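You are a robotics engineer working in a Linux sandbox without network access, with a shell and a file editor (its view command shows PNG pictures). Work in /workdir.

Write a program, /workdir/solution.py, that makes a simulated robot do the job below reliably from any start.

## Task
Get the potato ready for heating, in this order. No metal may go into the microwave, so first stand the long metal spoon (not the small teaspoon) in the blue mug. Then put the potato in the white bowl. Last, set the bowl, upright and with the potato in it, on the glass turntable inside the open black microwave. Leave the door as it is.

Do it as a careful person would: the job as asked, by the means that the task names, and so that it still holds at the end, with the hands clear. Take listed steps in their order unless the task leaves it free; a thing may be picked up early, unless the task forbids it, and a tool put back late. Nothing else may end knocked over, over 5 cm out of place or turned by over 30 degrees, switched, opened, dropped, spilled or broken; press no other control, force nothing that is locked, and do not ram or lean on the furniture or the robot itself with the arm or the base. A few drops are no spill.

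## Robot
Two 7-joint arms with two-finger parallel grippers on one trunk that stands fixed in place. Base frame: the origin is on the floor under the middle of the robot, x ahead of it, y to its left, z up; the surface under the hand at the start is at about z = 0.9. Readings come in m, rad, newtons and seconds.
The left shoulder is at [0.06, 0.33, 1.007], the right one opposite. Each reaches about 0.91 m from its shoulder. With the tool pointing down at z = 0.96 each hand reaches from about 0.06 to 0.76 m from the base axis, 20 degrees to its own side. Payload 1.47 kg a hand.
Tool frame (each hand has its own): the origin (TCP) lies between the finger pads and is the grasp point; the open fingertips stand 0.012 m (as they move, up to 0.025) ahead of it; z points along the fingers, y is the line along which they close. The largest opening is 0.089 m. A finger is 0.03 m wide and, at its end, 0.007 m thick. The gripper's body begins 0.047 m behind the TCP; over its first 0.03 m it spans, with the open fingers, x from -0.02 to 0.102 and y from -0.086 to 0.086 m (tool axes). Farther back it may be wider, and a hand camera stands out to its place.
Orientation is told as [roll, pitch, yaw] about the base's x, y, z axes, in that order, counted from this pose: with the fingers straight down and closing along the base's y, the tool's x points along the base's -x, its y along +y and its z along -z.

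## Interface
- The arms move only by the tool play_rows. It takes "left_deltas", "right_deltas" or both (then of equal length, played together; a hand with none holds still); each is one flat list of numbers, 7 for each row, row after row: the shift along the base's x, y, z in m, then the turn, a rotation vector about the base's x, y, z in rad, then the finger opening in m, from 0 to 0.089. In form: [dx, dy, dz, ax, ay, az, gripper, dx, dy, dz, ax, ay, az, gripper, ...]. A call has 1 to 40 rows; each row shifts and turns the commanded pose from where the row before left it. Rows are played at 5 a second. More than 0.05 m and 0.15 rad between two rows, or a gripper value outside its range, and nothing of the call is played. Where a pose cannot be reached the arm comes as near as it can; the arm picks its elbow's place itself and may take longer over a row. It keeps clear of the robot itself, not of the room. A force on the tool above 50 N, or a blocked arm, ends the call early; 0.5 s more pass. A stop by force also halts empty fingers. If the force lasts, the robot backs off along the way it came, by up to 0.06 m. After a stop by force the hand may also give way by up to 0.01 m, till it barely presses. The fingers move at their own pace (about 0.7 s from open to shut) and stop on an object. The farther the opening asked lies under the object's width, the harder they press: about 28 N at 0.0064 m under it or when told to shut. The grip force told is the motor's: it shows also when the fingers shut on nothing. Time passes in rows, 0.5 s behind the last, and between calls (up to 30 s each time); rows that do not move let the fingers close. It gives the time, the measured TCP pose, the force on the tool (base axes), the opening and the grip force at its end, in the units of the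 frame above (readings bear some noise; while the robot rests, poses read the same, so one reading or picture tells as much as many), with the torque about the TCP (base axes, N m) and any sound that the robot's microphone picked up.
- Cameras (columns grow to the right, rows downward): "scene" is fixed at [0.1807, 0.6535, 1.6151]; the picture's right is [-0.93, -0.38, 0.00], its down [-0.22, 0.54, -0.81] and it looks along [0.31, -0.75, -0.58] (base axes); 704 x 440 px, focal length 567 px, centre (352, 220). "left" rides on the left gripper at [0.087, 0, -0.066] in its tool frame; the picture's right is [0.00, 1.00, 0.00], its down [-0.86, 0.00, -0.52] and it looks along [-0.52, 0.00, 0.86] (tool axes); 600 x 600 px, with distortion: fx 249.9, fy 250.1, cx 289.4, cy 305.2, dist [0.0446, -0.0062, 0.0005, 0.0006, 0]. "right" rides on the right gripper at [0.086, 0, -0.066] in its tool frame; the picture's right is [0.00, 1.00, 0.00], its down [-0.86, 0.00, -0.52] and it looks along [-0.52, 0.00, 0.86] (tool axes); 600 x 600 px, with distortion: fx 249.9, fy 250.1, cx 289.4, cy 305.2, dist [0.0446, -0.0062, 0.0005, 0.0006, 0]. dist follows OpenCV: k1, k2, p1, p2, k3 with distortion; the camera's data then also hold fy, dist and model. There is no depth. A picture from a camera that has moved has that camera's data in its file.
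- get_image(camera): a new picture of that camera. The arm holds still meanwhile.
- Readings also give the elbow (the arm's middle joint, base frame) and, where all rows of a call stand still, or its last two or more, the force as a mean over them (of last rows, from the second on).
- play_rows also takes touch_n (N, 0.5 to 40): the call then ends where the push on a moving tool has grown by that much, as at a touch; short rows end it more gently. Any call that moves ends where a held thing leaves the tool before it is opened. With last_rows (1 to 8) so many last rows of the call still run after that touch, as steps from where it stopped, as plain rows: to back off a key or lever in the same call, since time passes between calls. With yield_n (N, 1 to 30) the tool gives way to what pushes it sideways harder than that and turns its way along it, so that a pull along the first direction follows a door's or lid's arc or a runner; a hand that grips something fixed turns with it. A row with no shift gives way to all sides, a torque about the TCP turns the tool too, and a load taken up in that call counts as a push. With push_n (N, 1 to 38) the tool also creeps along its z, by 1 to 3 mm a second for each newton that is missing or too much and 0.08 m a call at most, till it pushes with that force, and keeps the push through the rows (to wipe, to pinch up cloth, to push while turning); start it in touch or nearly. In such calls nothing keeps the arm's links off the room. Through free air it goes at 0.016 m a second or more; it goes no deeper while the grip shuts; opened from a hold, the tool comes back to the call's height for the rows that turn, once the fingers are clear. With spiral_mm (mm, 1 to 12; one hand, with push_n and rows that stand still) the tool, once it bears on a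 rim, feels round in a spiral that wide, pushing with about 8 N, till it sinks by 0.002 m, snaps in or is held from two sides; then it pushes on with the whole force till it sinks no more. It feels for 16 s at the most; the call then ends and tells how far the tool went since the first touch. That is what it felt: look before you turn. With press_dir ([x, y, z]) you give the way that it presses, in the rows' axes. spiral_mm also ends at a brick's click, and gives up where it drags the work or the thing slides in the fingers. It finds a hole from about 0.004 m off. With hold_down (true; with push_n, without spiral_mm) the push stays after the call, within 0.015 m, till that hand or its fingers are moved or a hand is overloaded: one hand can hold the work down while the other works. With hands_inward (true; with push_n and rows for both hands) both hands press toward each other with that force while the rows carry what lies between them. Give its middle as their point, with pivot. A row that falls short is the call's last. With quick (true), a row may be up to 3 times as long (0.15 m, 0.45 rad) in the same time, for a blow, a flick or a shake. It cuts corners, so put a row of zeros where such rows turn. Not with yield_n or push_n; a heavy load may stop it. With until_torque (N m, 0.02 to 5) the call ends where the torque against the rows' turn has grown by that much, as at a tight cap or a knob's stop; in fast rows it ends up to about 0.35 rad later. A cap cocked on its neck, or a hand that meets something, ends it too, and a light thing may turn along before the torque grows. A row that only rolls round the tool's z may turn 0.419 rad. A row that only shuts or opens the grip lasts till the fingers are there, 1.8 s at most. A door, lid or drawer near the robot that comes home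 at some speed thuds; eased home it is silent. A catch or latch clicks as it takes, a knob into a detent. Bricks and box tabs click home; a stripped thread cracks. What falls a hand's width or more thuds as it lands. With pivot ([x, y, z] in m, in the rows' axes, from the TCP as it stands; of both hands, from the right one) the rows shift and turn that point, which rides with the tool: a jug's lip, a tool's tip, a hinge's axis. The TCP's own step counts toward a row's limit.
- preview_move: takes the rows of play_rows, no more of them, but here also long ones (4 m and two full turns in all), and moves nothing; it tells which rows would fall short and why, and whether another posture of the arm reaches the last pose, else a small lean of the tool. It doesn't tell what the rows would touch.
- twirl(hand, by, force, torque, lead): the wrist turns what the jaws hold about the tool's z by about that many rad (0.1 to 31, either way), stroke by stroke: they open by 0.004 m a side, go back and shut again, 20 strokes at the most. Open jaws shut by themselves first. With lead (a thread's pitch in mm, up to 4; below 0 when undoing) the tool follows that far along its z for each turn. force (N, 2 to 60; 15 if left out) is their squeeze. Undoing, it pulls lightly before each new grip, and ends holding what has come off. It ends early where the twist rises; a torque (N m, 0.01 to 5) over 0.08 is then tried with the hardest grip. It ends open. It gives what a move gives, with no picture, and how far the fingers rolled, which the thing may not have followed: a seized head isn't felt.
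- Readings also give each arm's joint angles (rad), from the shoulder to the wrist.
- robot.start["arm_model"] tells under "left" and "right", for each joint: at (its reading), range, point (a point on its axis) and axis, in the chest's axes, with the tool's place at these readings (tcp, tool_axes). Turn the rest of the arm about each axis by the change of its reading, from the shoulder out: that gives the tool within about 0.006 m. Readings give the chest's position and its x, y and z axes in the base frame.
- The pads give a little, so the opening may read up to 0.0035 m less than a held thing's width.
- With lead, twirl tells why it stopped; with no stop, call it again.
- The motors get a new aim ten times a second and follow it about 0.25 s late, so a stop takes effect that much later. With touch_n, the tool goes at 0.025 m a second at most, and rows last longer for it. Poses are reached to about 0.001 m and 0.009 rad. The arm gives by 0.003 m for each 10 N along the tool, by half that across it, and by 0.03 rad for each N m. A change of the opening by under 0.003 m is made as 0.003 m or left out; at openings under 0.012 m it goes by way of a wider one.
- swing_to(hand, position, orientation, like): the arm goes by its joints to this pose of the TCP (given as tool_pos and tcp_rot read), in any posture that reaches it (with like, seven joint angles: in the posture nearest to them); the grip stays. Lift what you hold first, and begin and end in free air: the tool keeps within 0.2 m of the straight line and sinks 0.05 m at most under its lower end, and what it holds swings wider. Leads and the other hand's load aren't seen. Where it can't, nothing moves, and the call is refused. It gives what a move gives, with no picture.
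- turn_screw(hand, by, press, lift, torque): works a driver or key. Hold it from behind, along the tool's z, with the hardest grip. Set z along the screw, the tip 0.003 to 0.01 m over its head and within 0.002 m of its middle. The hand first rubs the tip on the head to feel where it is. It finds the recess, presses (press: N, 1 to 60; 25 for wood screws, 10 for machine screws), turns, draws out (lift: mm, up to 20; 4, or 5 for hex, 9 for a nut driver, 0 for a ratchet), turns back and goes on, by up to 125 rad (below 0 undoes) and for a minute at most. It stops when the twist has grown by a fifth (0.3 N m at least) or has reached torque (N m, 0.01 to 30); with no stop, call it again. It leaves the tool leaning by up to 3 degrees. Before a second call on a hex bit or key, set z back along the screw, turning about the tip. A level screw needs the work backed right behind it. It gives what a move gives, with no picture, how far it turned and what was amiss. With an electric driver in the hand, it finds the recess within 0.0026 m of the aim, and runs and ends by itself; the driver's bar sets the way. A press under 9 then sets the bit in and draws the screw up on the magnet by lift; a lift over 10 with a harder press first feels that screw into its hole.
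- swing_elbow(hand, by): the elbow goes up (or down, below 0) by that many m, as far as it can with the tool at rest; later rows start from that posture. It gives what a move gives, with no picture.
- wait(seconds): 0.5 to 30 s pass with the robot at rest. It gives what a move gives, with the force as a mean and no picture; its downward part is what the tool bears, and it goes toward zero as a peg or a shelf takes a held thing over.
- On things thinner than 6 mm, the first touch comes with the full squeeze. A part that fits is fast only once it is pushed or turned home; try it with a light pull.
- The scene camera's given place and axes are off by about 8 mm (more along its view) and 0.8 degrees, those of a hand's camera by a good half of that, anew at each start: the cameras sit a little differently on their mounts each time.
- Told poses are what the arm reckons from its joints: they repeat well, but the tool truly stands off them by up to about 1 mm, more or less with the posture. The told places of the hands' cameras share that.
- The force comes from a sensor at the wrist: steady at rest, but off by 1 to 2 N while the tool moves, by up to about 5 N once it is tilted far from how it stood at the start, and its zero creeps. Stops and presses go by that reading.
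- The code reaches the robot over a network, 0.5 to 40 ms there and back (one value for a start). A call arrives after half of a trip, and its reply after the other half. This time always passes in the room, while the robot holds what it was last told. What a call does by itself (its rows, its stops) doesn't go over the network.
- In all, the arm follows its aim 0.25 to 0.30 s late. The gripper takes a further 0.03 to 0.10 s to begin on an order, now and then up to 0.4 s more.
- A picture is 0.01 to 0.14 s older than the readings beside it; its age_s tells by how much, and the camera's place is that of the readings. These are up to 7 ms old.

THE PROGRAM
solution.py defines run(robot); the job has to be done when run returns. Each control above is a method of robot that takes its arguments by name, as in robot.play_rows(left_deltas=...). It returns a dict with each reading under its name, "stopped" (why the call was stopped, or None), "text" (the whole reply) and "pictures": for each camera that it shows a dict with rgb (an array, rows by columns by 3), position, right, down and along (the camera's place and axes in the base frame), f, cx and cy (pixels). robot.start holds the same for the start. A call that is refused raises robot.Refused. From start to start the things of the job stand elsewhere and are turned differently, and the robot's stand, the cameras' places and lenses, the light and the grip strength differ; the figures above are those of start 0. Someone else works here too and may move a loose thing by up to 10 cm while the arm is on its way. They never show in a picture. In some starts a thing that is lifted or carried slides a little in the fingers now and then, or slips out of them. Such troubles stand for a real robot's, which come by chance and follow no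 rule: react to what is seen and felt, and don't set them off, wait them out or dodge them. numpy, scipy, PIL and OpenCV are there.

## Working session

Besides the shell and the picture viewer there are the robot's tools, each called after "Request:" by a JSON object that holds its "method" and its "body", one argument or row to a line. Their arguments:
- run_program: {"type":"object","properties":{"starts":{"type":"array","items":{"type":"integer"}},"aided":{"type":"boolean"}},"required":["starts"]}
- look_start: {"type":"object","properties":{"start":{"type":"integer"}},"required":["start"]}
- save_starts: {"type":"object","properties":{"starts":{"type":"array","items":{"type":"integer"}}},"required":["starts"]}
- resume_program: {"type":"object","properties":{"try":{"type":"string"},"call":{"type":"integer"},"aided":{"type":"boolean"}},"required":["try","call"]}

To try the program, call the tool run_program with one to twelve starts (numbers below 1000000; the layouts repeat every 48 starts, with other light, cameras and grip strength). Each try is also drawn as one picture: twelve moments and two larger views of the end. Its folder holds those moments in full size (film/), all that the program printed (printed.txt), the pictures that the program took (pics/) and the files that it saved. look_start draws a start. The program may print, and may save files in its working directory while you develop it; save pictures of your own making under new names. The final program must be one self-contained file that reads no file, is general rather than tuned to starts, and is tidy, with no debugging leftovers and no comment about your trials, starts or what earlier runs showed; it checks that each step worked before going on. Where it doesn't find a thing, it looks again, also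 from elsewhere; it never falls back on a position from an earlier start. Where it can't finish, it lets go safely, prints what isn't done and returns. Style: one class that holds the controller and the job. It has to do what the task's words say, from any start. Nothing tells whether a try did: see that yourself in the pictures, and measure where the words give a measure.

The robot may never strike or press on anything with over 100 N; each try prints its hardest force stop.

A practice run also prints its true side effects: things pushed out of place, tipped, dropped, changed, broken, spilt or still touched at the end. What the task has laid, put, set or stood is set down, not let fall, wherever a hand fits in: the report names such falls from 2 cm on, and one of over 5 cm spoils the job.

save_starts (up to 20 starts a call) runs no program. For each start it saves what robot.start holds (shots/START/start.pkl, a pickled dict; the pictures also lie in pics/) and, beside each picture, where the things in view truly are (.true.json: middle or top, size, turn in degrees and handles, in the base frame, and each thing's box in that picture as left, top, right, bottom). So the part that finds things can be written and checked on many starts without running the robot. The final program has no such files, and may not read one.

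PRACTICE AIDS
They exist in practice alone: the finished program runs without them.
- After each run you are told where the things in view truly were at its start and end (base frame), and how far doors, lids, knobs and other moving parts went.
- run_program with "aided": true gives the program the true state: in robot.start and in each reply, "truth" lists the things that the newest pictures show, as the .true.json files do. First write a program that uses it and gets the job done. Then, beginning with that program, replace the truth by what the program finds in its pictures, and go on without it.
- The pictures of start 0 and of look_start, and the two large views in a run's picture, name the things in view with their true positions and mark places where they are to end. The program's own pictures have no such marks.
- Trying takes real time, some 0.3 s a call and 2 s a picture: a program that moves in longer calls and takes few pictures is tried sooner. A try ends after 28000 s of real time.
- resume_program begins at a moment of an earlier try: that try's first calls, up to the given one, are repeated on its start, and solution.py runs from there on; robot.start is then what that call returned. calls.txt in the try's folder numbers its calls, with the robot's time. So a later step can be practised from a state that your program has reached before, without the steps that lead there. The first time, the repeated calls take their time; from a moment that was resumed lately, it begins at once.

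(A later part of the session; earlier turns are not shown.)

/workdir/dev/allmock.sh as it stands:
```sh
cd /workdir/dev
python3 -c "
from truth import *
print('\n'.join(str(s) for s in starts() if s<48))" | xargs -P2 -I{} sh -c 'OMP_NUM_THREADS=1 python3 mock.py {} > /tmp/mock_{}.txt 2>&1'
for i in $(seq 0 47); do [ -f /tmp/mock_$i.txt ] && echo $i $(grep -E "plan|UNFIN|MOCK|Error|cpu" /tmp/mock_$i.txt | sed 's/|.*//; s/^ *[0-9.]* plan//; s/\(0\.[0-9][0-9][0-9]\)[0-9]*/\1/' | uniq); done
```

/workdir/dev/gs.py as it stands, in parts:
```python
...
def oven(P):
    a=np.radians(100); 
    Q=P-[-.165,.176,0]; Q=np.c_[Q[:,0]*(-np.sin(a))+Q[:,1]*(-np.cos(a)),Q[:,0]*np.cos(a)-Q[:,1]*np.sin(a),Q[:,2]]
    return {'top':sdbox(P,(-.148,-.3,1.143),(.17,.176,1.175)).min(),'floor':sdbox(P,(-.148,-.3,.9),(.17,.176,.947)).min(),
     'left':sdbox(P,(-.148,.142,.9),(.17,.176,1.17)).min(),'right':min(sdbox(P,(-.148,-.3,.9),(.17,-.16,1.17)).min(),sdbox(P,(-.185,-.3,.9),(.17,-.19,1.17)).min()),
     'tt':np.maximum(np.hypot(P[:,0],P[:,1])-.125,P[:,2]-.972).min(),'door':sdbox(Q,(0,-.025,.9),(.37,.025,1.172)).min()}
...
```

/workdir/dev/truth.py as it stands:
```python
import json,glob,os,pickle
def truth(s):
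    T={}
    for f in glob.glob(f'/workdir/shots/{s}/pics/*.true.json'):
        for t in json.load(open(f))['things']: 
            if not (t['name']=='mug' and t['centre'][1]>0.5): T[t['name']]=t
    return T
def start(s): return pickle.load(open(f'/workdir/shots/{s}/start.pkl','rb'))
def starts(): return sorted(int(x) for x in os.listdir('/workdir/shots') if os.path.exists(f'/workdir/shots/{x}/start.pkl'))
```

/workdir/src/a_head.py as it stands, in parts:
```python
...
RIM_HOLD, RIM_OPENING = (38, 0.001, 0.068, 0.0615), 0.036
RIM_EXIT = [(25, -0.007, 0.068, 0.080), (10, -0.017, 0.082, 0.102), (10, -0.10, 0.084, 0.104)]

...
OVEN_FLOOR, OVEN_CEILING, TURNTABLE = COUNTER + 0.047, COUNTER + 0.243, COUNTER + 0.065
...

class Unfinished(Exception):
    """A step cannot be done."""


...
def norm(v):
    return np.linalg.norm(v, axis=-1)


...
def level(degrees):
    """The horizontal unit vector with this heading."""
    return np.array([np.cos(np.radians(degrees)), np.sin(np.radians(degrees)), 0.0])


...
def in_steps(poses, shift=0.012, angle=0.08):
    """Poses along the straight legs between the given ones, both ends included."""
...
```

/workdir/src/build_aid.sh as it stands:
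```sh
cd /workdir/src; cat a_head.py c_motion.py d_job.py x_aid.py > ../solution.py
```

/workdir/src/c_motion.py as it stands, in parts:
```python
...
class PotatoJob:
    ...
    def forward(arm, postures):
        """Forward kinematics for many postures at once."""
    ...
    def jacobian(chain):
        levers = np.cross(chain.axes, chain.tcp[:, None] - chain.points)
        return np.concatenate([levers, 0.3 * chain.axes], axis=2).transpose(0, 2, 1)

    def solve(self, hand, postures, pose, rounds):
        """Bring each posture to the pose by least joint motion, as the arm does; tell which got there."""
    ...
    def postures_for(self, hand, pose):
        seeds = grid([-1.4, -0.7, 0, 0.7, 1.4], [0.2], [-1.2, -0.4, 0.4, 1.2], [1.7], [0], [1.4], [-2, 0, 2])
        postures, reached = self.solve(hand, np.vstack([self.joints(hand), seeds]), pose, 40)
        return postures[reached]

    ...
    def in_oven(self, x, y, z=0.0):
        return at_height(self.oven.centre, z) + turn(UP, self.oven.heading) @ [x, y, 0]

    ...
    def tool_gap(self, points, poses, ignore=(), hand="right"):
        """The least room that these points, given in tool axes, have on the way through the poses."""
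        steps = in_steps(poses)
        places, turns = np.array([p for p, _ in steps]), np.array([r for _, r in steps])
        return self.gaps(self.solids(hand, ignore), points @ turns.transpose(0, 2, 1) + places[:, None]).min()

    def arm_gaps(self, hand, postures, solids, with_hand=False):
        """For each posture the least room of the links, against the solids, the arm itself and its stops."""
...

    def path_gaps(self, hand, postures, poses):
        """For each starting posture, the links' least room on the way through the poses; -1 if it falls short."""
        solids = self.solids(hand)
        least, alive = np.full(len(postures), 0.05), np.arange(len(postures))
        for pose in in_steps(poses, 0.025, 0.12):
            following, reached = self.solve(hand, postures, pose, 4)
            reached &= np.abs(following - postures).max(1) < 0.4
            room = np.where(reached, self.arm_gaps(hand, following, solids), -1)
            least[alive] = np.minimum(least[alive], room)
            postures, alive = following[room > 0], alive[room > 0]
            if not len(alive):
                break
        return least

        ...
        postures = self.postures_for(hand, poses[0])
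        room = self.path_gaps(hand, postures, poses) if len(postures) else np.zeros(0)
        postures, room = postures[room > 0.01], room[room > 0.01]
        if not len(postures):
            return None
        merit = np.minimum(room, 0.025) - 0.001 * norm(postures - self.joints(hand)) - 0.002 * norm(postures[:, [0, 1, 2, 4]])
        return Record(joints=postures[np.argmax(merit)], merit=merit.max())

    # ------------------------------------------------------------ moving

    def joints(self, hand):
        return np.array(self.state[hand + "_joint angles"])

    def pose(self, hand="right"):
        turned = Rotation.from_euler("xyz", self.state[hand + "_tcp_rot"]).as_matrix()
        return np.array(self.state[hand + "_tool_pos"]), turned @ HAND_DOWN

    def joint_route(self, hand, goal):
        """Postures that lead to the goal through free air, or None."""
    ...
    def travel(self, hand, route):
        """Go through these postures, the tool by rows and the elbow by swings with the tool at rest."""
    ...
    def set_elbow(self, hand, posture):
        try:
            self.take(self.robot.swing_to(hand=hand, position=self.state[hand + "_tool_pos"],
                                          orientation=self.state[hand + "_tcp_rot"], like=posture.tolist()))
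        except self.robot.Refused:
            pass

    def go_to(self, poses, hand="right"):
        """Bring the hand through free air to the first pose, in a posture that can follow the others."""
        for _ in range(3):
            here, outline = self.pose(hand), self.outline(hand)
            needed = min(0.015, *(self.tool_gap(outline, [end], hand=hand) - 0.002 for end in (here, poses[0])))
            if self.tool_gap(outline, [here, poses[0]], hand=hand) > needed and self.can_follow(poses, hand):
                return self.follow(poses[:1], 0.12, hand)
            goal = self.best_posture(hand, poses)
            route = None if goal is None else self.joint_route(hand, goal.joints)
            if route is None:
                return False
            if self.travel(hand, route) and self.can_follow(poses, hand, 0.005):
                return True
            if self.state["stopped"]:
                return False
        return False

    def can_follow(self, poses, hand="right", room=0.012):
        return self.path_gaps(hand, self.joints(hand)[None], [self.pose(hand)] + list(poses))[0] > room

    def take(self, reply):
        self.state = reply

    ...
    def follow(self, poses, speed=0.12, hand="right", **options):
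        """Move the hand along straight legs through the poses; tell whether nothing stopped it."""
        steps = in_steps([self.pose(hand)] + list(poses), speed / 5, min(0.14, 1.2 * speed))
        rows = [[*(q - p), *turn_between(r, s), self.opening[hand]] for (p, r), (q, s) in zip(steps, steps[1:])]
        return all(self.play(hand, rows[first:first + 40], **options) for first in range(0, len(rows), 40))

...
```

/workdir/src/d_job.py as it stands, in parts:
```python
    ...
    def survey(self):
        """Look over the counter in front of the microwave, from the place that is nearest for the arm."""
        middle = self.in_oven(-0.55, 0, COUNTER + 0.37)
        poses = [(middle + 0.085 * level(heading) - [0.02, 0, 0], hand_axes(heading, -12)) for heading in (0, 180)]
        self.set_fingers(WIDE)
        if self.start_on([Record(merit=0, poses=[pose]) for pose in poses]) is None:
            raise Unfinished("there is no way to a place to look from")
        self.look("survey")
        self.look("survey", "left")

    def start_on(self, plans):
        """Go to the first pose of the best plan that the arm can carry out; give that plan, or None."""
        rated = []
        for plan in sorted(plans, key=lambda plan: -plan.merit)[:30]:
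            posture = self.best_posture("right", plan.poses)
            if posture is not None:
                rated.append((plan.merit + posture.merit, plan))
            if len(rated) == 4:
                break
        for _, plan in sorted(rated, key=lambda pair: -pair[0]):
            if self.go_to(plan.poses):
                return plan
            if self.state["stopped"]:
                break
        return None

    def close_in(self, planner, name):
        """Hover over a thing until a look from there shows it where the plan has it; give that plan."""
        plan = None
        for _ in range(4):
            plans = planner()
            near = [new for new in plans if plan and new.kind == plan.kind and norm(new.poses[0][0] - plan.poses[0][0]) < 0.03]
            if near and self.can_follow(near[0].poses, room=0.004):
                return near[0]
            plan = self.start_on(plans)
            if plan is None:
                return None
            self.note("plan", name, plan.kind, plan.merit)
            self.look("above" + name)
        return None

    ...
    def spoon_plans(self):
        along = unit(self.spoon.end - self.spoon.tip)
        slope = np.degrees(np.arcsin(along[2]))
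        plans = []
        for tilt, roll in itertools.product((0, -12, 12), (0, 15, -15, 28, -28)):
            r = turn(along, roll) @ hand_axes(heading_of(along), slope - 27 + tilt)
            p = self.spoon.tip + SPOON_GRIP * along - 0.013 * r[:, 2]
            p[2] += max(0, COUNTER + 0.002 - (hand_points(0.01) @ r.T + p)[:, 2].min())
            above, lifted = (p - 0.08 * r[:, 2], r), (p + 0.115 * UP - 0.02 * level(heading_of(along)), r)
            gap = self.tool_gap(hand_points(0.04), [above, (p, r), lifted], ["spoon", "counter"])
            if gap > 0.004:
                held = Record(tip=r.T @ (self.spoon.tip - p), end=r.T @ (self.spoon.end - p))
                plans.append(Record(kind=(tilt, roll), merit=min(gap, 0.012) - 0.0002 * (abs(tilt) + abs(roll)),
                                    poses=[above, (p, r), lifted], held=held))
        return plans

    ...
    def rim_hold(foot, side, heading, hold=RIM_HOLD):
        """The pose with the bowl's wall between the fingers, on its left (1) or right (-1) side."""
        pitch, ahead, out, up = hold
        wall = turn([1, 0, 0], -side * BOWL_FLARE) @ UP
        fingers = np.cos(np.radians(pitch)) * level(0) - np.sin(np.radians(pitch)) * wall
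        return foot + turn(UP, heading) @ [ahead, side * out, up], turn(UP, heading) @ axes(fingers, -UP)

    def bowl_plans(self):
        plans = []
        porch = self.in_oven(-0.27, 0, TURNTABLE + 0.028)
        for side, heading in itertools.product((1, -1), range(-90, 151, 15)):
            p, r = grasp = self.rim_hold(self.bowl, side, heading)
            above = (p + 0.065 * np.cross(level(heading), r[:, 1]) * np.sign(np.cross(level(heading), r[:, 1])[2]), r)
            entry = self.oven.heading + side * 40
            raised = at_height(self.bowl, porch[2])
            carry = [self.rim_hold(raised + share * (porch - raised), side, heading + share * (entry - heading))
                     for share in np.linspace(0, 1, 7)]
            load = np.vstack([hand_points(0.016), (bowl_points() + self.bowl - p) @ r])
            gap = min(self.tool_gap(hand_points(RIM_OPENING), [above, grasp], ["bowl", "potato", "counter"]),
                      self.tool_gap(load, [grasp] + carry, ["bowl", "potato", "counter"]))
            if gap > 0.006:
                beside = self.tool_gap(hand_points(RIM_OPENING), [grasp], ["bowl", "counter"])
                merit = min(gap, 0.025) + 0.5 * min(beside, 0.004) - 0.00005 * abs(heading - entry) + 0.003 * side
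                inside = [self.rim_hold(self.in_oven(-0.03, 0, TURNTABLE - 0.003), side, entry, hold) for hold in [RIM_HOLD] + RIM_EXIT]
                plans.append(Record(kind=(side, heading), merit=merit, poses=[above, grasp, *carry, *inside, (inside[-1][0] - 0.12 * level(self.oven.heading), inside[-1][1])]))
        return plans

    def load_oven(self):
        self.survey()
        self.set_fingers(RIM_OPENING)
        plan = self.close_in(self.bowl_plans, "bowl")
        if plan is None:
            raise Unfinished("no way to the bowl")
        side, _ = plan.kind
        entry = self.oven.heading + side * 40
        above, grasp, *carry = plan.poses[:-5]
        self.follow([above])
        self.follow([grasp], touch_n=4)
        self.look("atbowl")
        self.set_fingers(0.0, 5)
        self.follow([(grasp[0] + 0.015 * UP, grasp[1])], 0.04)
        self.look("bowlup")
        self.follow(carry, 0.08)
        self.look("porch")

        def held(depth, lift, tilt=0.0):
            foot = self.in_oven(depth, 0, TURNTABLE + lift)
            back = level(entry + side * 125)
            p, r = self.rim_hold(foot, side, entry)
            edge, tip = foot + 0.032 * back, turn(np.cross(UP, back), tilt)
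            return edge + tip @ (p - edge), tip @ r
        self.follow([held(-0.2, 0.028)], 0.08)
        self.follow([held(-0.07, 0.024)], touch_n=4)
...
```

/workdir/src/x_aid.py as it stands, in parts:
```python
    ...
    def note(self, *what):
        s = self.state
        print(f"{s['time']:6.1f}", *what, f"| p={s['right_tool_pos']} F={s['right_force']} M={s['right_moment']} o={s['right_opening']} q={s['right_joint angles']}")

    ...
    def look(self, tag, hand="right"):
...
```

```bash
cd /workdir/src; python3 - <<'E'
s=open('c_motion.py').read()
s=s.replace('''    def can_follow(self, poses''','''    def free_the_elbow(self, poses, hand="right"):
        """Turn the elbow, with the tool at rest, to where the arm follows the poses best; tell whether it can."""
        here, solids, start = self.pose(hand), self.solids(hand), self.joints(hand)
        walks = [[start]]
        for sign in (1, -1):
            walk, way = [start], None
            for _ in range(36):
                idle = np.linalg.svd(self.jacobian(self.forward(self.arms[hand], walk[-1][None]))[0])[2][-1]
                way = idle * (sign if way is None else np.sign(idle @ way))
                following, reached = self.solve(hand, (walk[-1] + 0.15 * way)[None], here, 4)
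                if not reached[0] or self.arm_gaps(hand, following, solids)[0] < 0.008:
                    break
                walk = walk + [following[0]]
                walks.append(walk)
        room = self.path_gaps(hand, np.array([walk[-1] for walk in walks]), [here] + list(poses))
        best = np.argmax(np.minimum(room, 0.015) - 0.0002 * np.array([len(walk) for walk in walks]))
        for posture in walks[best][:0:-3][::-1]:
            self.set_elbow(hand, posture)
        return self.can_follow(poses, hand, 0.004)

    def can_follow(self, poses''')
open('c_motion.py','w').write(s)
s=open('d_job.py').read()
s=s.replace("entry = self.oven.heading + side * 40","entry = self.oven.heading + ENTRY[side]")
s=s.replace("self.in_oven(-0.27, 0, TURNTABLE + 0.028)","self.in_oven(-0.27, -0.01, TURNTABLE + 0.028)")
a=s.index("                inside = [self.rim_hold(self.in_oven(-0.03"); b=s.index("        return plans",a)
s=s[:a]+"                plans.append(Record(kind=(side, heading), merit=merit, poses=[above, grasp, *carry]))\n"+s[b:]
s=s.replace("plan.poses[:-5]","plan.poses")
s=s.replace('''        self.look("porch")
''','''        inside = [self.rim_hold(self.in_oven(-0.02, 0, TURNTABLE - 0.003), side, entry, hold) for hold in [RIM_HOLD] + RIM_EXIT]
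        inside.append((inside[-1][0] - 0.12 * level(self.oven.heading), inside[-1][1]))
        if not self.free_the_elbow(inside):
            raise Unfinished("the arm cannot reach into the microwave")
        self.note("plan elbow", self.path_gaps("right", self.joints("right")[None], [self.pose()] + inside))
        self.look("porch")
''')
open('d_job.py','w').write(s)
s=open('a_head.py').read()
s=s.replace("RIM_EXIT = [","ENTRY = {1: 35, -1: -30}  # by the side of the bowl that is held: the hand's heading in the microwave\nRIM_EXIT = [")
open('a_head.py','w').write(s)
E
sh build_aid.sh; cd ../dev; sh allmock.sh
```

```text
0 spoon (0, 0) 0.012 mug (105, 0) 0.025 potato (0, 0, 0, 0, 30) 0.039 bowl (1, 15) 0.029 elbow [0.015] cpu 9.848068714141846
1 spoon (0, 0) 0.012 mug (105, 0) 0.025 potato (0, 0, 15, 22, 60) 0.024 bowl (1, 75) 0.027 elbow [0.016] cpu 9.800038814544678
2 spoon (0, 0) 0.012 mug (105, 0) 0.025 potato (0, 0, 0, 0, 30) 0.039 bowl (1, 15) 0.029 elbow [0.016] cpu 11.23783254623413
4 spoon (0, 0) 0.012 mug (105, 45) 0.021 potato (0, 0, 0, 0, 30) 0.039 bowl (1, 15) 0.029 elbow [0.015] cpu 9.58090353012085
5 spoon (0, 0) 0.012 mug (105, 0) 0.025 potato (0, 0, 0, 0, 30) 0.039 bowl (1, 45) 0.028 UNFINISHED the arm cannot reach into the microwave cpu 8.614317417144775
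7 spoon (0, 0) 0.012 mug (105, 0) 0.025 potato (0, 0, 0, 0, 30) 0.039 bowl (1, 30) 0.029 elbow [0.015] cpu 11.494296789169312
8 spoon (0, 0) 0.012 mug (105, 0) 0.025 potato (0, 0, 0, 0, 30) 0.039 bowl (1, 15) 0.029 elbow [0.015] cpu 12.263739109039307
9 spoon (0, 0) 0.012 mug (90, 90) 0.008 potato (180, 0, 0, 0, 30) 0.039 bowl (1, 30) 0.029 elbow [0.015] cpu 12.386859655380249
10 spoon (0, 0) 0.012 mug (135, 0) 0.023 potato (0, 0, 0, 0, 30) 0.039 bowl (1, 30) 0.027 elbow [0.015] cpu 11.203451156616211
11 spoon (0, 0) 0.012 mug (105, 45) 0.021 potato (0, 0, 0, 0, 30) 0.039 bowl (1, 15) 0.029 elbow [0.016] cpu 10.203
12 spoon (0, 0) 0.012 mug (105, 0) 0.025 potato (0, 0, 0, 0, 30) 0.039 bowl (1, 15) 0.029 UNFINISHED the arm cannot reach into the microwave cpu 10.595
13 spoon (0, 0) 0.012 mug (105, 0) 0.025 potato (0, 0, 0, 0, 30) 0.039 bowl (1, 15) 0.029 elbow [0.016] cpu 8.371419429779053
14 spoon (0, 0) 0.012 mug (105, 0) 0.025 potato (0, 0, 0, 0, 30) 0.039 bowl (1, 15) 0.029 elbow [0.015] cpu 12.061168670654297
15 spoon (0, 0) 0.012 mug (60, 90) 0.012 potato (180, 0, 0, 0, 30) 0.039 bowl (1, 15) 0.029 elbow [0.016] cpu 9.58267879486084
16 spoon (0, 0) 0.012 mug (135, 0) 0.022 potato (180, 0, 0, 0, 30) 0.039 bowl (1, 60) 0.027 UNFINISHED the arm cannot reach into the microwave cpu 9.61057710647583
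17 spoon (0, 0) 0.012 mug (105, 0) 0.025 potato (0, 0, 0, 0, 30) 0.039 bowl (-1, 0) 0.021 elbow [0.016] cpu 14.156097173690796
18 spoon (0, 0) 0.012 mug (105, 0) 0.025 potato (0, 0, 0, 0, 30) 0.039 bowl (1, 30) 0.029 elbow [0.016] cpu 10.500
19 spoon (0, 0) 0.012 mug (105, 0) 0.025 potato (0, 12, 0, 0, 30) 0.036 bowl (1, 60) 0.027 elbow [0.016] cpu 8.989076375961304
20 spoon (0, 0) 0.012 mug (105, 0) 0.025 potato (0, 0, 0, 0, 30) 0.039 bowl (1, 15) 0.029 elbow [0.016] cpu 8.22111439704895
21 spoon (0, 0) 0.012 mug (105, 0) 0.025 potato (0, 0, 0, 0, 30) 0.039 bowl (1, 30) 0.029 elbow [0.015] cpu 7.866348028182983
22 spoon (0, 0) 0.012 mug (105, 45) 0.021 potato (180, 0, 0, 0, 30) 0.039 bowl (1, 30) 0.029 elbow [0.015] cpu 9.250070810317993
23 spoon (0, 0) 0.012 mug (105, 0) 0.025 potato (0, 0, 0, 0, 30) 0.039 bowl (1, 15) 0.029 elbow [0.016] cpu 7.889657258987427
24 spoon (0, 0) 0.012 mug (105, 0) 0.025 potato (0, 0, 0, 0, 30) 0.039 bowl (-1, 0) 0.021 elbow [0.016] cpu 9.886853218078613
25 spoon (0, 0) 0.012 mug (120, 0) 0.024 potato (180, 0, 0, 0, 30) 0.039 bowl (1, 75) 0.026 UNFINISHED the arm cannot reach into the microwave cpu 8.385405778884888
26 spoon (0, 0) 0.012 mug (105, 0) 0.025 potato (180, 0, 0, 0, 30) 0.039 bowl (1, 15) 0.029 elbow [0.016] cpu 8.538251638412476
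27 spoon (0, 0) 0.012 mug (105, 0) 0.025 potato (0, 0, 0, -22, 30) 0.030 bowl (1, 15) 0.029 elbow [0.015] cpu 7.518311262130737
28 spoon (0, 0) 0.012 mug (105, 90) 0.018 potato (180, 0, 0, 0, 30) 0.039 bowl (1, 30) 0.029 elbow [0.013] cpu 10.325
29 spoon (0, 0) 0.012 mug (105, 0) 0.025 potato (180, 0, 0, 0, 30) 0.039 bowl (1, 15) 0.029 elbow [0.017] cpu 9.643311977386475
30 spoon (0, 0) 0.012 mug (105, 0) 0.025 potato (0, 0, 0, 0, 0) 0.038 bowl (1, 15) 0.029 elbow [0.017] cpu 11.121206283569336
31 spoon (0, 0) 0.012 mug (105, 0) 0.025 potato (180, 0, 0, 0, 30) 0.039 bowl (1, 60) 0.027 elbow [0.017] cpu 10.304
32 spoon (0, 0) 0.012 mug (105, 0) 0.025 potato (0, 0, 0, 0, 30) 0.039 bowl (1, 15) 0.029 elbow [0.015] cpu 8.940172672271729
33 spoon (0, 0) 0.012 mug (105, 0) 0.025 potato (0, 0, 0, 0, 30) 0.039 bowl (1, 75) 0.026 elbow [0.017] cpu 10.274
34 spoon (0, 0) 0.012 mug (105, 0) 0.025 potato (0, 0, 0, 0, 30) 0.039 bowl (1, 15) 0.029 elbow [0.015] cpu 8.91529893875122
35 spoon (0, 0) 0.012 mug (105, 0) 0.025 potato (180, 0, 0, 0, 30) 0.039 bowl (1, 75) 0.026 elbow [0.016] cpu 9.980931043624878
36 spoon (0, 0) 0.012 mug (105, 0) 0.025 potato (0, 0, 0, 0, 30) 0.039 bowl (1, 45) 0.027 elbow [0.015] cpu 10.642
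37 spoon (0, 0) 0.012 mug (90, 45) 0.020 potato (0, 0, 0, 0, 30) 0.039 bowl (1, 45) 0.024 UNFINISHED the arm cannot reach into the microwave cpu 10.680
38 spoon (0, 0) 0.012 mug (105, 45) 0.021 potato (180, 0, 0, 0, 30) 0.039 bowl (1, 60) 0.027 elbow [0.016] cpu 11.000602006912231
39 spoon (0, 0) 0.012 mug (105, 0) 0.025 potato (180, 0, 0, 0, 30) 0.039 bowl (1, 15) 0.029 elbow [0.015] cpu 9.398725748062134
40 spoon (0, 0) 0.012 mug (105, 0) 0.025 potato (0, 0, 0, 0, 30) 0.039 bowl (1, 15) 0.029 elbow [0.016] cpu 8.713186025619507
41 spoon (0, 0) 0.012 mug (105, 0) 0.025 potato (0, 0, 0, 0, 30) 0.039 bowl (1, 15) 0.029 elbow [0.016] cpu 9.095966815948486
42 spoon (0, 0) 0.012 mug (105, 0) 0.025 potato (180, 0, 0, 0, 30) 0.039 bowl (1, 45) 0.028 elbow [0.016] cpu 9.755908012390137
43 spoon (0, 0) 0.012 mug (105, 0) 0.025 potato (0, 0, 0, 0, 30) 0.039 bowl (1, 45) 0.028 elbow [0.016] cpu 9.893067836761475
44 spoon (0, 0) 0.012 mug (105, 0) 0.025 potato (0, 0, 0, 0, 30) 0.039 bowl (1, 15) 0.029 elbow [0.016] cpu 11.729321956634521
45 spoon (0, 0) 0.012 mug (105, 0) 0.025 potato (0, 0, 0, 0, 30) 0.039 bowl (1, 45) 0.028 UNFINISHED the arm cannot reach into the microwave cpu 8.6355299949646
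46 spoon (0, 0) 0.012 mug (105, 0) 0.025 potato (180, 0, 0, 0, 30) 0.039 bowl (-1, 0) 0.021 elbow [0.016] cpu 11.64068603515625
47 spoon (0, 0) 0.012 mug (105, 0) 0.025 potato (0, 0, 0, 0, 30) 0.039 bowl (1, 45) 0.027 elbow [0.015] cpu 10.501
```

```bash
cd /workdir/dev; for i in 5 12 16 25 37 45; do grep "plan bowl" /tmp/mock_$i.txt | sed 's/.*q=//' ; done; echo; for i in 0 1 2 4 7 8 9 10 11 17 19 23; do echo $(grep -E "plan (bowl|elbow)" /tmp/mock_$i.txt | sed 's/.*q=//') ; done; python3 -c "
from truth import *
print(start(0)['arm_model']['right']['range'])"
```

```text
[-0.397, -0.253, 1.04, 2.483, -0.323, -0.165, -2.592]
[0.278, -0.08, 0.469, 2.23, -1.265, 0.58, -1.419]
[-0.086, -0.616, 0.8, 2.6, 1.67, 0.389, 1.725]
[-0.122, -0.623, 0.609, 2.625, 1.554, 0.731, 1.503]
[-0.407, -0.253, 1.032, 2.475, -0.416, -0.164, -2.512]
[-0.399, -0.253, 1.042, 2.482, -0.323, -0.165, -2.592]

[0.255, -0.22, 0.563, 2.347, -1.163, 0.587, -1.42] [0.406, -0.094, -0.009, 2.221, -1.242, 0.269, -1.725]
[-0.406, -0.497, 0.792, 2.482, 1.576, 0.793, 1.431] [-1.305, -0.875, 1.548, 2.046, 1.383, 0.386, 2.593]
[0.354, 0.053, 0.51, 2.09, -1.275, 0.713, -1.391] [0.554, 0.118, -0.098, 1.981, -1.165, 0.322, -1.762]
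[0.134, -0.241, 0.671, 2.352, -1.13, 0.557, -1.438] [0.503, -0.094, -0.103, 2.22, -1.253, 0.277, -1.719]
[-0.069, -0.213, 0.644, 2.359, -1.301, 0.164, -1.569] [0.24, 0.053, 0.115, 2.068, -1.199, 0.241, -1.797]
[0.32, -0.189, 0.308, 2.35, -1.286, 0.467, -1.453] [0.162, 0.001, 0.074, 2.143, -1.171, 0.136, -1.884]
[0.249, -0.176, 0.352, 2.35, -1.375, 0.227, -1.531] [0.239, 0.053, 0.116, 2.068, -1.198, 0.241, -1.797]
[-0.158, -0.424, 0.56, 2.688, -0.433, -0.141, -2.483] [-0.339, -0.041, 0.454, 2.22, -1.031, 0.018, -2.077]
[0.322, -0.063, 0.614, 2.198, -1.204, 0.736, -1.363] [0.663, -0.02, -0.147, 2.129, -1.233, 0.372, -1.671]
[-0.198, -0.485, 0.669, 2.68, -0.489, -0.089, -2.323] [-0.649, -0.27, 1.138, 2.184, -0.878, 0.768, -1.492]
[-0.407, -0.545, 0.979, 2.469, 1.71, 0.492, 1.636] [-1.305, -0.872, 1.549, 2.047, 1.379, 0.383, 2.594]
[0.109, -0.577, 0.292, 2.71, -1.083, 0.204, -1.736] [1.265, -0.522, -1.091, 2.356, -1.567, 0.378, -1.881]
[[-3.05433, 3.05433], [-2.02458, 2.05949], [-3.05433, 3.05433], [-0.05236, 3.15905], [-3.05433, 3.05433], [-1.65806, 3.10669], [-3.05433, 3.05433]]
```

```bash
cd /workdir/src; python3 - <<'E'
s=open('c_motion.py').read()
a=s.index("    def path_gaps"); b=s.index("    # ------------------------------------------------------------ moving")
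s=s[:a]+'''    def path_gaps(self, hand, postures, poses, ends=None):
        """For each starting posture, the links' least room on the way through the poses.

        It is -1 if the arm falls short, or arrives in none of the postures given as ends.
        """
        solids = self.solids(hand)
        least, alive = np.full(len(postures), 0.05), np.arange(len(postures))
        for pose in in_steps(poses, 0.025, 0.12):
            following, reached = self.solve(hand, postures, pose, 4)
            reached &= np.abs(following - postures).max(1) < 0.4
            room = np.where(reached, self.arm_gaps(hand, following, solids), -1)
            least[alive] = np.minimum(least[alive], room)
            postures, alive = following[room > 0], alive[room > 0]
            if not len(alive):
                return least
        if ends is not None:
            least[alive[~(norm(postures[:, None] - ends) < 0.2).any(1)]] = -1
        return least

    def best_posture(self, hand, poses, ends=None):
        """The posture at the first pose from which the arm follows the others best, with its merit; or None."""
        postures = self.postures_for(hand, poses[0])
        room = self.path_gaps(hand, postures, poses, ends) if len(postures) else np.zeros(0)
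        postures, room = postures[room > 0.01], room[room > 0.01]
        if not len(postures):
            return None
        merit = np.minimum(room, 0.025) - 0.001 * norm(postures - self.joints(hand)) - 0.002 * norm(postures[:, [0, 1, 2, 4]])
        return Record(joints=postures[np.argmax(merit)], merit=merit.max())

    def elbow_walks(self, hand, start, room):
        """Each row of postures that leads on from this one with the tool at rest and the links clear."""
        arm, solids = self.arms[hand], self.solids(hand)
        chain = self.forward(arm, start[None])
        walks = [[start]]
        for sign in (1, -1):
            walk, way = [start], None
            for _ in range(36):
                idle = np.linalg.svd(self.jacobian(self.forward(arm, walk[-1][None]))[0])[2][-1]
                way = idle * (sign if way is None else np.sign(idle @ way))
                following, reached = self.solve(hand, (walk[-1] + 0.15 * way)[None], (chain.tcp[0], chain.tool[0]), 4)
                if not reached[0] or self.arm_gaps(hand, following, solids)[0] < room:
                    break
                walk = walk + [following[0]]
                walks.append(walk)
        return walks

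    def postures_before(self, poses):
        """The right arm's postures at the first pose from which a turn of the elbow lets it follow the others."""
        postures, found = self.postures_for("right", poses[0]), np.zeros((0, 7))
        for posture in postures[self.path_gaps("right", postures, poses) > 0.01] if len(postures) else ():
            if not (norm(found - posture) < 0.2).any():
                found = np.vstack([found] + [walk[-1] for walk in self.elbow_walks("right", posture, 0.012)])
        return found

'''+s[b:]
a=s.index("    def go_to"); b=s.index("    def take(")
s=s[:a]+'''    def go_to(self, poses, hand="right", ends=None):
        """Bring the hand through free air to the first pose, in a posture that can follow the others."""
        for _ in range(3):
            here, outline = self.pose(hand), self.outline(hand)
            needed = min(0.015, *(self.tool_gap(outline, [end], hand=hand) - 0.002 for end in (here, poses[0])))
            if self.tool_gap(outline, [here, poses[0]], hand=hand) > needed and self.room_for(poses, hand, ends) > 0.012:
                return self.follow(poses[:1], 0.12, hand)
            goal = self.best_posture(hand, poses, ends)
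            route = None if goal is None else self.joint_route(hand, goal.joints)
            if route is None:
                return False
            if self.travel(hand, route) and self.room_for(poses, hand, ends) > 0.005:
                return True
            if self.state["stopped"]:
                return False
        return False

    def free_the_elbow(self, poses):
        """Turn the right elbow, with the tool at rest, to where the arm follows the poses best; tell if it can."""
        walks = self.elbow_walks("right", self.joints("right"), 0.008)
        room = self.path_gaps("right", np.array([walk[-1] for walk in walks]), [self.pose()] + list(poses))
        best = np.argmax(np.minimum(room, 0.015) - 0.0002 * np.array([len(walk) for walk in walks]))
        for posture in walks[best][:0:-3][::-1]:
            self.set_elbow("right", posture)
        return self.room_for(poses) > 0.004

    def room_for(self, poses, hand="right", ends=None):
        return self.path_gaps(hand, self.joints(hand)[None], [self.pose(hand)] + list(poses), ends)[0]

'''+s[b:]
open('c_motion.py','w').write(s)
s=open('d_job.py').read()
s=s.replace('self.best_posture("right", plan.poses)','self.best_posture("right", plan.poses, plan.ends)')
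s=s.replace('self.go_to(plan.poses)','self.go_to(plan.poses, ends=plan.ends)')
s=s.replace('self.can_follow(near[0].poses, room=0.004)','self.room_for(near[0].poses, ends=near[0].ends) > 0.004')
s=s.replace('Record(merit=0, poses=[pose])','Plan(merit=0, poses=[pose])').replace('plans.append(Record(','plans.append(Plan(')
a=s.index("    def bowl_plans"); b=s.index("        for side, heading in itertools.product((1, -1)")
s=s[:a]+'''    def oven_poses(self, side):
        """The hand's way with the bowl from before the microwave to the turntable, and out again without it."""
        entry = self.oven.heading + ENTRY[side]
        poses = [self.rim_hold(self.in_oven(-0.27, -0.01, TURNTABLE + 0.028), side, entry)]
        poses += [self.rim_hold(self.in_oven(-0.02, 0, TURNTABLE), side, entry, hold) for hold in [RIM_HOLD] + RIM_EXIT]
        return poses + [(poses[-1][0] - 0.12 * level(self.oven.heading), poses[-1][1])]

    def bowl_plans(self):
        plans = []
        porch = self.in_oven(-0.27, -0.01, TURNTABLE + 0.028)
        ends = {side: self.postures_before(self.oven_poses(side)) for side in ENTRY}
'''+s[b:]
s=s.replace("poses=[above, grasp, *carry]))","poses=[above, grasp, *carry], ends=ends[side]))")
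a=s.index("        inside = [self.rim_hold"); b=s.index("        if not self.free_the_elbow")
s=s[:a]+"        inside = self.oven_poses(side)[1:]\n"+s[b:]
open('d_job.py','w').write(s)
s=open('a_head.py').read()
s=s.replace('''class Unfinished''','''class Plan(Record):
    """A way to do a step: its kind, its merit, the hand's poses and, if they matter, the postures to end in."""
    ends = None


class Unfinished''')
open('a_head.py','w').write(s)
E
sh build_aid.sh; cd ../dev; sh allmock.sh | sed 's/spoon.*bowl//'
```

```text
0  (1, 15) 0.029 elbow [0.015] cpu 13.571781158447266
1  (1, 75) 0.027 elbow [0.016] cpu 11.47913908958435
2  (1, 15) 0.029 elbow [0.015] cpu 13.685882091522217
4  (1, 15) 0.029 elbow [0.015] cpu 12.034614562988281
5  (1, 30) 0.028 elbow [0.016] cpu 12.686519622802734
7  (1, 30) 0.029 elbow [0.015] cpu 10.684
8  (1, 15) 0.029 elbow [0.015] cpu 12.317613124847412
9  (1, 30) 0.029 elbow [0.015] cpu 12.785491943359375
10  (1, 30) 0.027 elbow [0.015] cpu 13.894354820251465
11  (1, 15) 0.029 elbow [0.016] cpu 12.966200828552246
12  (1, 15) 0.029 elbow [0.015] cpu 12.779185056686401
13  (1, 15) 0.029 elbow [0.015] cpu 11.443220138549805
14  (1, 15) 0.029 elbow [0.015] cpu 12.290555953979492
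15  (1, 15) 0.029 elbow [0.015] cpu 13.043495178222656
16  (-1, 0) 0.021 elbow [0.015] cpu 13.971791744232178
17  (-1, 0) 0.021 elbow [0.015] cpu 14.449045419692993
18  (1, 30) 0.029 elbow [0.016] cpu 13.36270809173584
19  (1, 60) 0.027 elbow [0.016] cpu 12.249883651733398
20  (1, 15) 0.029 elbow [0.016] cpu 11.635719299316406
21  (1, 30) 0.029 elbow [0.015] cpu 11.06672477722168
22  (1, 30) 0.029 elbow [0.015] cpu 12.139731645584106
23  (1, 15) 0.029 elbow [0.016] cpu 12.442977905273438
24  (-1, 0) 0.021 elbow [0.015] cpu 13.644959688186646
25  (-1, -15) 0.021 elbow [0.015] cpu 13.537010669708252
26  (1, 15) 0.029 elbow [0.016] cpu 13.293605089187622
27  (1, 15) 0.029 elbow [0.015] cpu 11.862514734268188
28  (1, 30) 0.029 elbow [0.011] cpu 13.54654836654663
29  (1, 15) 0.029 elbow [0.016] cpu 13.857032299041748
30  (1, 15) 0.029 elbow [0.016] cpu 13.185390949249268
31  (1, 60) 0.027 elbow [0.016] cpu 13.677100419998169
32  (1, 15) 0.029 elbow [0.015] cpu 11.962441444396973
33  (1, 75) 0.026 elbow [0.016] cpu 13.308074951171875
34  (1, 15) 0.029 elbow [0.015] cpu 12.892531871795654
35  (1, 75) 0.026 elbow [0.016] cpu 13.52385139465332
36  (1, 45) 0.027 elbow [0.015] cpu 12.995965242385864
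37  (1, 45) 0.024 elbow [0.016] cpu 11.944638013839722
38  (1, 60) 0.027 elbow [0.016] cpu 11.095657110214233
39  (1, 15) 0.029 elbow [0.015] cpu 12.418917894363403
40  (1, 15) 0.029 elbow [0.016] cpu 10.008
41  (1, 15) 0.029 elbow [0.015] cpu 11.93290901184082
42  (1, 45) 0.028 elbow [0.015] cpu 12.133028268814087
43  (1, 45) 0.028 elbow [0.015] cpu 13.288382768630981
44  (1, 15) 0.029 elbow [0.015] cpu 12.427483320236206
45  (1, 45) 0.028 elbow [0.016] cpu 13.411200046539307
46  (-1, 0) 0.021 elbow [0.015] cpu 13.746170997619629
47  (1, 45) 0.027 elbow [0.015] cpu 10.817
```

Request:
{"method": "run_program", "body": {
  "starts": [0,17],
  "aided": true
}}

```text
start 0: the program ran to its end; ended at 166 s after 105 calls; force stops 0; side effects: none; picture: runs/011_start0/film.png
truly, at the start (base frame, m): spoon middle [0.475, -0.014, 0.959], turned -81.0 degrees; mug middle [0.269, 0.11, 0.947], turned 8.0 degrees; potato middle [0.332, -0.047, 0.926], turned -166.0 degrees; cereal bowl middle [0.48, -0.07, 0.934], turned -90.0 degrees; microwave cavity top [0.873, -0.23, 0.965], turned -106.0 degrees; microwave door middle [0.611, 0.062, 1.042], turned to 100.0 degrees (shut 0.0, open 100.0); thaw by time key middle [0.652, -0.394, 1.101], slid to -0.0 (shut 0.0, open 0.001); bun top middle [0.601, 0.35, 0.95]; beef patty middle [0.601, 0.347, 0.928]; bun base middle [0.599, 0.35, 0.914]
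truly, at the end (base frame, m): spoon middle [0.243, 0.135, 0.984], turned -75.0 degrees; mug middle [0.269, 0.11, 0.947], turned 8.0 degrees; potato middle [0.682, -0.152, 0.944], turned 163.0 degrees; cereal bowl middle [0.686, -0.168, 0.944], turned -155.0 degrees; microwave cavity top [0.873, -0.23, 0.965], turned -106.0 degrees; microwave door middle [0.611, 0.062, 1.042], turned to 100.0 degrees (shut 0.0, open 100.0); popcorn key middle [0.654, -0.389, 1.081], slid to -0.0 (shut 0.0, open 0.001); thaw by time key middle [0.652, -0.394, 1.101], slid to -0.0 (shut 0.0, open 0.001); mixed vegetables key middle [0.654, -0.389, 1.065], slid to -0.0 (shut 0.0, open 0.001); ten min key middle [0.654, -0.389, 1.046], slid to -0.0 (shut 0.0, open 0.001); phone charger middle [0.816, -0.038, 1.186], turned -16.0 degrees; tissue pack middle [0.828, -0.202, 1.185], turned -105.0 degrees; baked potato key middle [0.648, -0.409, 1.081], slid to -0.0 (shut 0.0, open 0.001); hot drink key middle [0.648, -0.409, 1.065], slid to -0.0 (shut 0.0, open 0.001); weight down key middle [0.652, -0.393, 1.012], slid to -0.0 (shut 0.0, open 0.001); one min key middle [0.648, -0.409, 1.046], slid to -0.0 (shut 0.0, open 0.001)
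truly, parts that move: microwave door turns from 0 (shut) to 100 (open) degrees: 100 at the start, 100 to 100 on the way, 100 at the end; thaw by time key slides from 0 (shut) to 1 (open) mm: -0 at the start, -0 to -0 on the way, -0 at the end; burger carton lid turns from 0 (shut) to 150 (open) degrees: -0 at the start, -0 to -0 on the way, -0 at the end; weight down key slides from 0 (shut) to 1 (open) mm: -0 at the start, -0 to -0 on the way, -0 at the end; countdown key slides from 0 (shut) to 1 (open) mm: -0 at the start, -0 to -0 on the way, -0 at the end; stop key slides from 0 (shut) to 1 (open) mm: -0 at the start, -0 to -0 on the way, -0 at the end; popcorn key slides from 0 (shut) to 1 (open) mm: -0 at the start, -0 to -0 on the way, -0 at the end; thaw by weight key slides from 0 (shut) to 1 (open) mm: -0 at the start, -0 to -0 on the way, -0 at the end
 hand): the force on the tool changed by as much as was asked; the commanded pose now  [] | p=[0.7105, -0.124, 1.0423] F=[-0.6, 0.3, -4.3] M=[0.26, 0.03, -0.11] o=0.0104 q=[0.337, 0.25, -0.08, 1.878, -1.066, 0.157, -1.962]
 132.8 hang 0.015800000000000036 | p=[0.7105, -0.124, 1.0423] F=[-0.6, 0.3, -4.3] M=[0.26, 0.03, -0.11] o=0.0104 q=[0.337, 0.25, -0.08, 1.878, -1.066, 0.157, -1.962]
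 132.8    truth touchdown potato ([0.719, -0.198, 0.999], -165.0, 7) [0.967, 1.03] in hand [ 0.034 -0.074  0.028] 0.0104
 132.8    truth touchdown cereal bowl ([0.717, -0.19, 0.999], -97.0, 8) [0.951, 1.047] in hand [ 0.035 -0.066  0.026] 0.0104
 134.3 STOP stopped in row 1 (right hand): the force on the tool changed by as much as was asked; the commanded pose now l [] | p=[0.7225, -0.1264, 1.045] F=[-2.0, 0.6, -2.0] M=[0.14, 0.05, -0.19] o=0.0104 q=[0.326, 0.281, -0.073, 1.834, -1.054, 0.168, -1.993]
 134.3 in | p=[0.7225, -0.1264, 1.045] F=[-2.0, 0.6, -2.0] M=[0.14, 0.05, -0.19] o=0.0104 q=[0.326, 0.281, -0.073, 1.834, -1.054, 0.168, -1.993]
 135.2 STOP stopped in row 2 (right hand): the force on the tool changed by as much as was asked; the commanded pose now l [] | p=[0.7216, -0.1269, 1.0449] F=[-1.3, 0.2, -2.2] M=[0.12, -0.01, -0.13] o=0.0104 q=[0.335, 0.278, -0.087, 1.838, -1.084, 0.162, -1.963]
 135.2 hang 0.02115451744412966 | p=[0.7216, -0.1269, 1.0449] F=[-1.3, 0.2, -2.2] M=[0.12, -0.01, -0.13] o=0.0104 q=[0.335, 0.278, -0.087, 1.838, -1.084, 0.162, -1.963]
 136.2 STOP stopped in row 1 (right hand): the force on the tool changed by as much as was asked; the commanded pose now l [] | p=[0.7217, -0.1271, 1.0448] F=[-1.5, 0.7, -1.6] M=[0.06, 0.02, -0.22] o=0.0104 q=[0.335, 0.278, -0.087, 1.836, -1.086, 0.164, -1.962]
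 136.2 level | p=[0.7217, -0.1271, 1.0448] F=[-1.5, 0.7, -1.6] M=[0.06, 0.02, -0.22] o=0.0104 q=[0.335, 0.278, -0.087, 1.836, -1.086, 0.164, -1.962]
 136.2    truth set potato ([0.725, -0.202, 1.003], -168.0, 7) [0.971, 1.035] in hand [ 0.037 -0.074  0.023] 0.0104
 136.2    truth set cereal bowl ([0.724, -0.194, 1.003], -100.0, 10) [0.951, 1.054] in hand [ 0.037 -0.066  0.023] 0.0104
 148.8 out | p=[0.732, -0.1773, 1.0692] F=[0.1, 0.2, -0.3] M=[0.0, -0.05, -0.04] o=0.036 q=[1.07, 0.89, -1.342, 1.983, -0.492, -0.96, -1.972]
 148.8    truth out potato ([0.682, -0.152, 0.944], 163.0, 17) [0.904, 0.985] in hand [ 0.13   0.037 -0.02 ] 0.036
 148.8    truth out cereal bowl ([0.686, -0.168, 0.944], -155.0, 21) [0.875, 1.013] in hand [ 0.13   0.021 -0.021] 0.036

start 17: the program ran to its end; ended at 164 s after 110 calls; force stops 0; side effects: none; picture: runs/011_start17/film.png
truly, at the start (base frame, m): spoon middle [0.475, 0.036, 0.959], turned -81.0 degrees; mug middle [0.312, 0.088, 0.947], turned 71.0 degrees; potato middle [0.311, -0.15, 0.926], turned 152.0 degrees; cereal bowl middle [0.48, -0.02, 0.934], turned -90.0 degrees; microwave cavity top [0.873, -0.18, 0.965], turned -106.0 degrees; microwave door middle [0.611, 0.112, 1.042], turned to 100.0 degrees (shut 0.0, open 100.0); thaw by time key middle [0.652, -0.343, 1.101], slid to -0.0 (shut 0.0, open 0.001); popcorn key middle [0.654, -0.339, 1.081], slid to -0.0 (shut 0.0, open 0.001); thaw by weight key middle [0.644, -0.374, 1.101], slid to -0.0 (shut 0.0, open 0.001); mixed vegetables key middle [0.654, -0.339, 1.065], slid to -0.0 (shut 0.0, open 0.001); ten min key middle [0.654, -0.338, 1.046], slid to -0.0 (shut 0.0, open 0.001); one min key middle [0.648, -0.359, 1.046],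 slid to -0.0 (shut 0.0, open 0.001); ten sec key middle [0.642, -0.379, 1.046], slid to -0.0 (shut 0.0, open 0.001); cook power key middle [0.648, -0.359, 1.031], slid to -0.0 (shut 0.0, open 0.001); weight down key middle [0.652, -0.343, 1.012], slid to -0.0 (shut 0.0, open 0.001); weight up key middle [0.644, -0.374, 1.012], slid to -0.0 (shut 0.0, open 0.001)
truly, at the end (base frame, m): spoon middle [0.297, 0.096, 0.983], turned -74.0 degrees; mug middle [0.312, 0.088, 0.947], turned 71.0 degrees; potato middle [0.807, -0.145, 1.0], turned 174.0 degrees; cereal bowl middle [0.804, -0.151, 0.999], turned -129.0 degrees; microwave cavity top [0.873, -0.18, 0.965], turned -106.0 degrees; microwave door middle [0.611, 0.112, 1.042], turned to 100.0 degrees (shut 0.0, open 100.0); popcorn key middle [0.654, -0.339, 1.081], slid to -0.0 (shut 0.0, open 0.001); thaw by time key middle [0.652, -0.343, 1.101], slid to -0.0 (shut 0.0, open 0.001); mixed vegetables key middle [0.654, -0.339, 1.065], slid to -0.0 (shut 0.0, open 0.001); ten min key middle [0.654, -0.338, 1.046], slid to -0.0 (shut 0.0, open 0.001); phone charger middle [0.816, 0.013, 1.186], turned -16.0 degrees; tissue pack middle [0.828, -0.152, 1.185], turned -105.0 degrees; baked potato key middle [0.648, -0.359, 1.081], slid to -0.0 (shut 0.0, open 0.001); hot drink key middle [0.648, -0.359, 1.065], slid to -0.0 (shut 0.0, open 0.001); weight down key middle [0.652, -0.343, 1.012], slid to -0.0 (shut 0.0, open 0.001); one min key middle [0.648, -0.359, 1.046], slid to -0.0 (shut 0.0, open 0.001)
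truly, parts that move: microwave door turns from 0 (shut) to 100 (open) degrees: 100 at the start, 100 to 100 on the way, 100 at the end; thaw by time key slides from 0 (shut) to 1 (open) mm: -0 at the start, -0 to -0 on the way, -0 at the end; popcorn key slides from 0 (shut) to 1 (open) mm: -0 at the start, -0 to -0 on the way, -0 at the end; thaw by weight key slides from 0 (shut) to 1 (open) mm: -0 at the start, -0 to -0 on the way, -0 at the end; mixed vegetables key slides from 0 (shut) to 1 (open) mm: -0 at the start, -0 to -0 on the way, -0 at the end; ten min key slides from 0 (shut) to 1 (open) mm: -0 at the start, -0 to -0 on the way, -0 at the end; one min key slides from 0 (shut) to 1 (open) mm: -0 at the start, -0 to -0 on the way, -0 at the end; ten sec key slides from 0 (shut) to 1 (open) mm: -0 at the start, -0 to -0 on the way, -0 at the end
00001 | p=[0.7321, -0.2014, 1.0506] F=[0.5, -0.9, -2.5] M=[-0.14, -0.01, -0.09] o=0.0112 q=[-0.415, 0.543, 1.026, 1.63, -1.508, 1.134, -1.468]
 150.7    truth touchdown potato ([0.771, -0.138, 1.009], 177.0, 7) [0.978, 1.041] in hand [0.034 0.074 0.024] 0.0112
 150.7    truth touchdown cereal bowl ([0.768, -0.145, 1.009], -125.0, 9) [0.96, 1.058] in hand [0.034 0.067 0.025] 0.0112
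 153.1 STOP stopped in row 3 (right hand): the force on the tool changed by as much as was asked; the commanded pose now l [] | p=[0.7625, -0.2128, 1.051] F=[-0.4, -0.2, -6.6] M=[-0.33, 0.03, -0.02] o=0.0112 q=[-0.386, 0.588, 0.962, 1.581, -1.62, 1.073, -1.398]
 153.1 in | p=[0.7625, -0.2128, 1.051] F=[-0.4, -0.2, -6.6] M=[-0.33, 0.03, -0.02] o=0.0112 q=[-0.386, 0.588, 0.962, 1.581, -1.62, 1.073, -1.398]
 154.1 STOP stopped in row 2 (right hand): the force on the tool changed by as much as was asked; the commanded pose now l [] | p=[0.7634, -0.2127, 1.0514] F=[-1.1, -0.5, -5.8] M=[-0.27, 0.02, 0.05] o=0.0112 q=[-0.387, 0.586, 0.958, 1.585, -1.628, 1.063, -1.391]
 154.1 hang 0.02765451744412961 | p=[0.7634, -0.2127, 1.0514] F=[-1.1, -0.5, -5.8] M=[-0.27, 0.02, 0.05] o=0.0112 q=[-0.387, 0.586, 0.958, 1.585, -1.628, 1.063, -1.391]
 155.1 STOP stopped in row 1 (right hand): the force on the tool changed by as much as was asked; the commanded pose now l [] | p=[0.7649, -0.2135, 1.0517] F=[-0.6, -0.5, -4.9] M=[-0.25, 0.15, 0.05] o=0.0112 q=[-0.382, 0.586, 0.949, 1.585, -1.639, 1.058, -1.382]
 155.1 level | p=[0.7649, -0.2135, 1.0517] F=[-0.6, -0.5, -4.9] M=[-0.25, 0.15, 0.05] o=0.0112 q=[-0.382, 0.586, 0.949, 1.585, -1.639, 1.058, -1.382]
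 155.1    truth set potato ([0.805, -0.149, 1.011], 179.0, 8) [0.979, 1.043] in hand [0.039 0.073 0.024] 0.0112
 155.1    truth set cereal bowl ([0.802, -0.156, 1.01], -124.0, 8) [0.966, 1.055] in hand [0.039 0.066 0.025] 0.0112
 158.7 STOP stopped in row 1 (right hand): the force on the tool changed by as much as was asked; the commanded pose now l [] | p=[0.7652, -0.2129, 1.052] F=[-2.2, -0.6, -2.6] M=[-0.04, -0.34, 0.09] o=0.036 q=[-0.372, 0.586, 0.941, 1.581, -1.644, 1.063, -1.381]
 158.7 out | p=[0.7652, -0.2129, 1.052] F=[-2.2, -0.6, -2.6] M=[-0.04, -0.34, 0.09] o=0.036 q=[-0.372, 0.586, 0.941, 1.581, -1.644, 1.063, -1.381]
 158.7    truth out potato ([0.807, -0.145, 1.0], 174.0, 4) [0.971, 1.03] in hand [0.049 0.076 0.029] 0.036
 158.7    truth out cereal bowl ([0.804, -0.151, 0.999], -129.0, 0) [0.965, 1.033] in hand [0.049 0.07  0.03 ] 0.036
```

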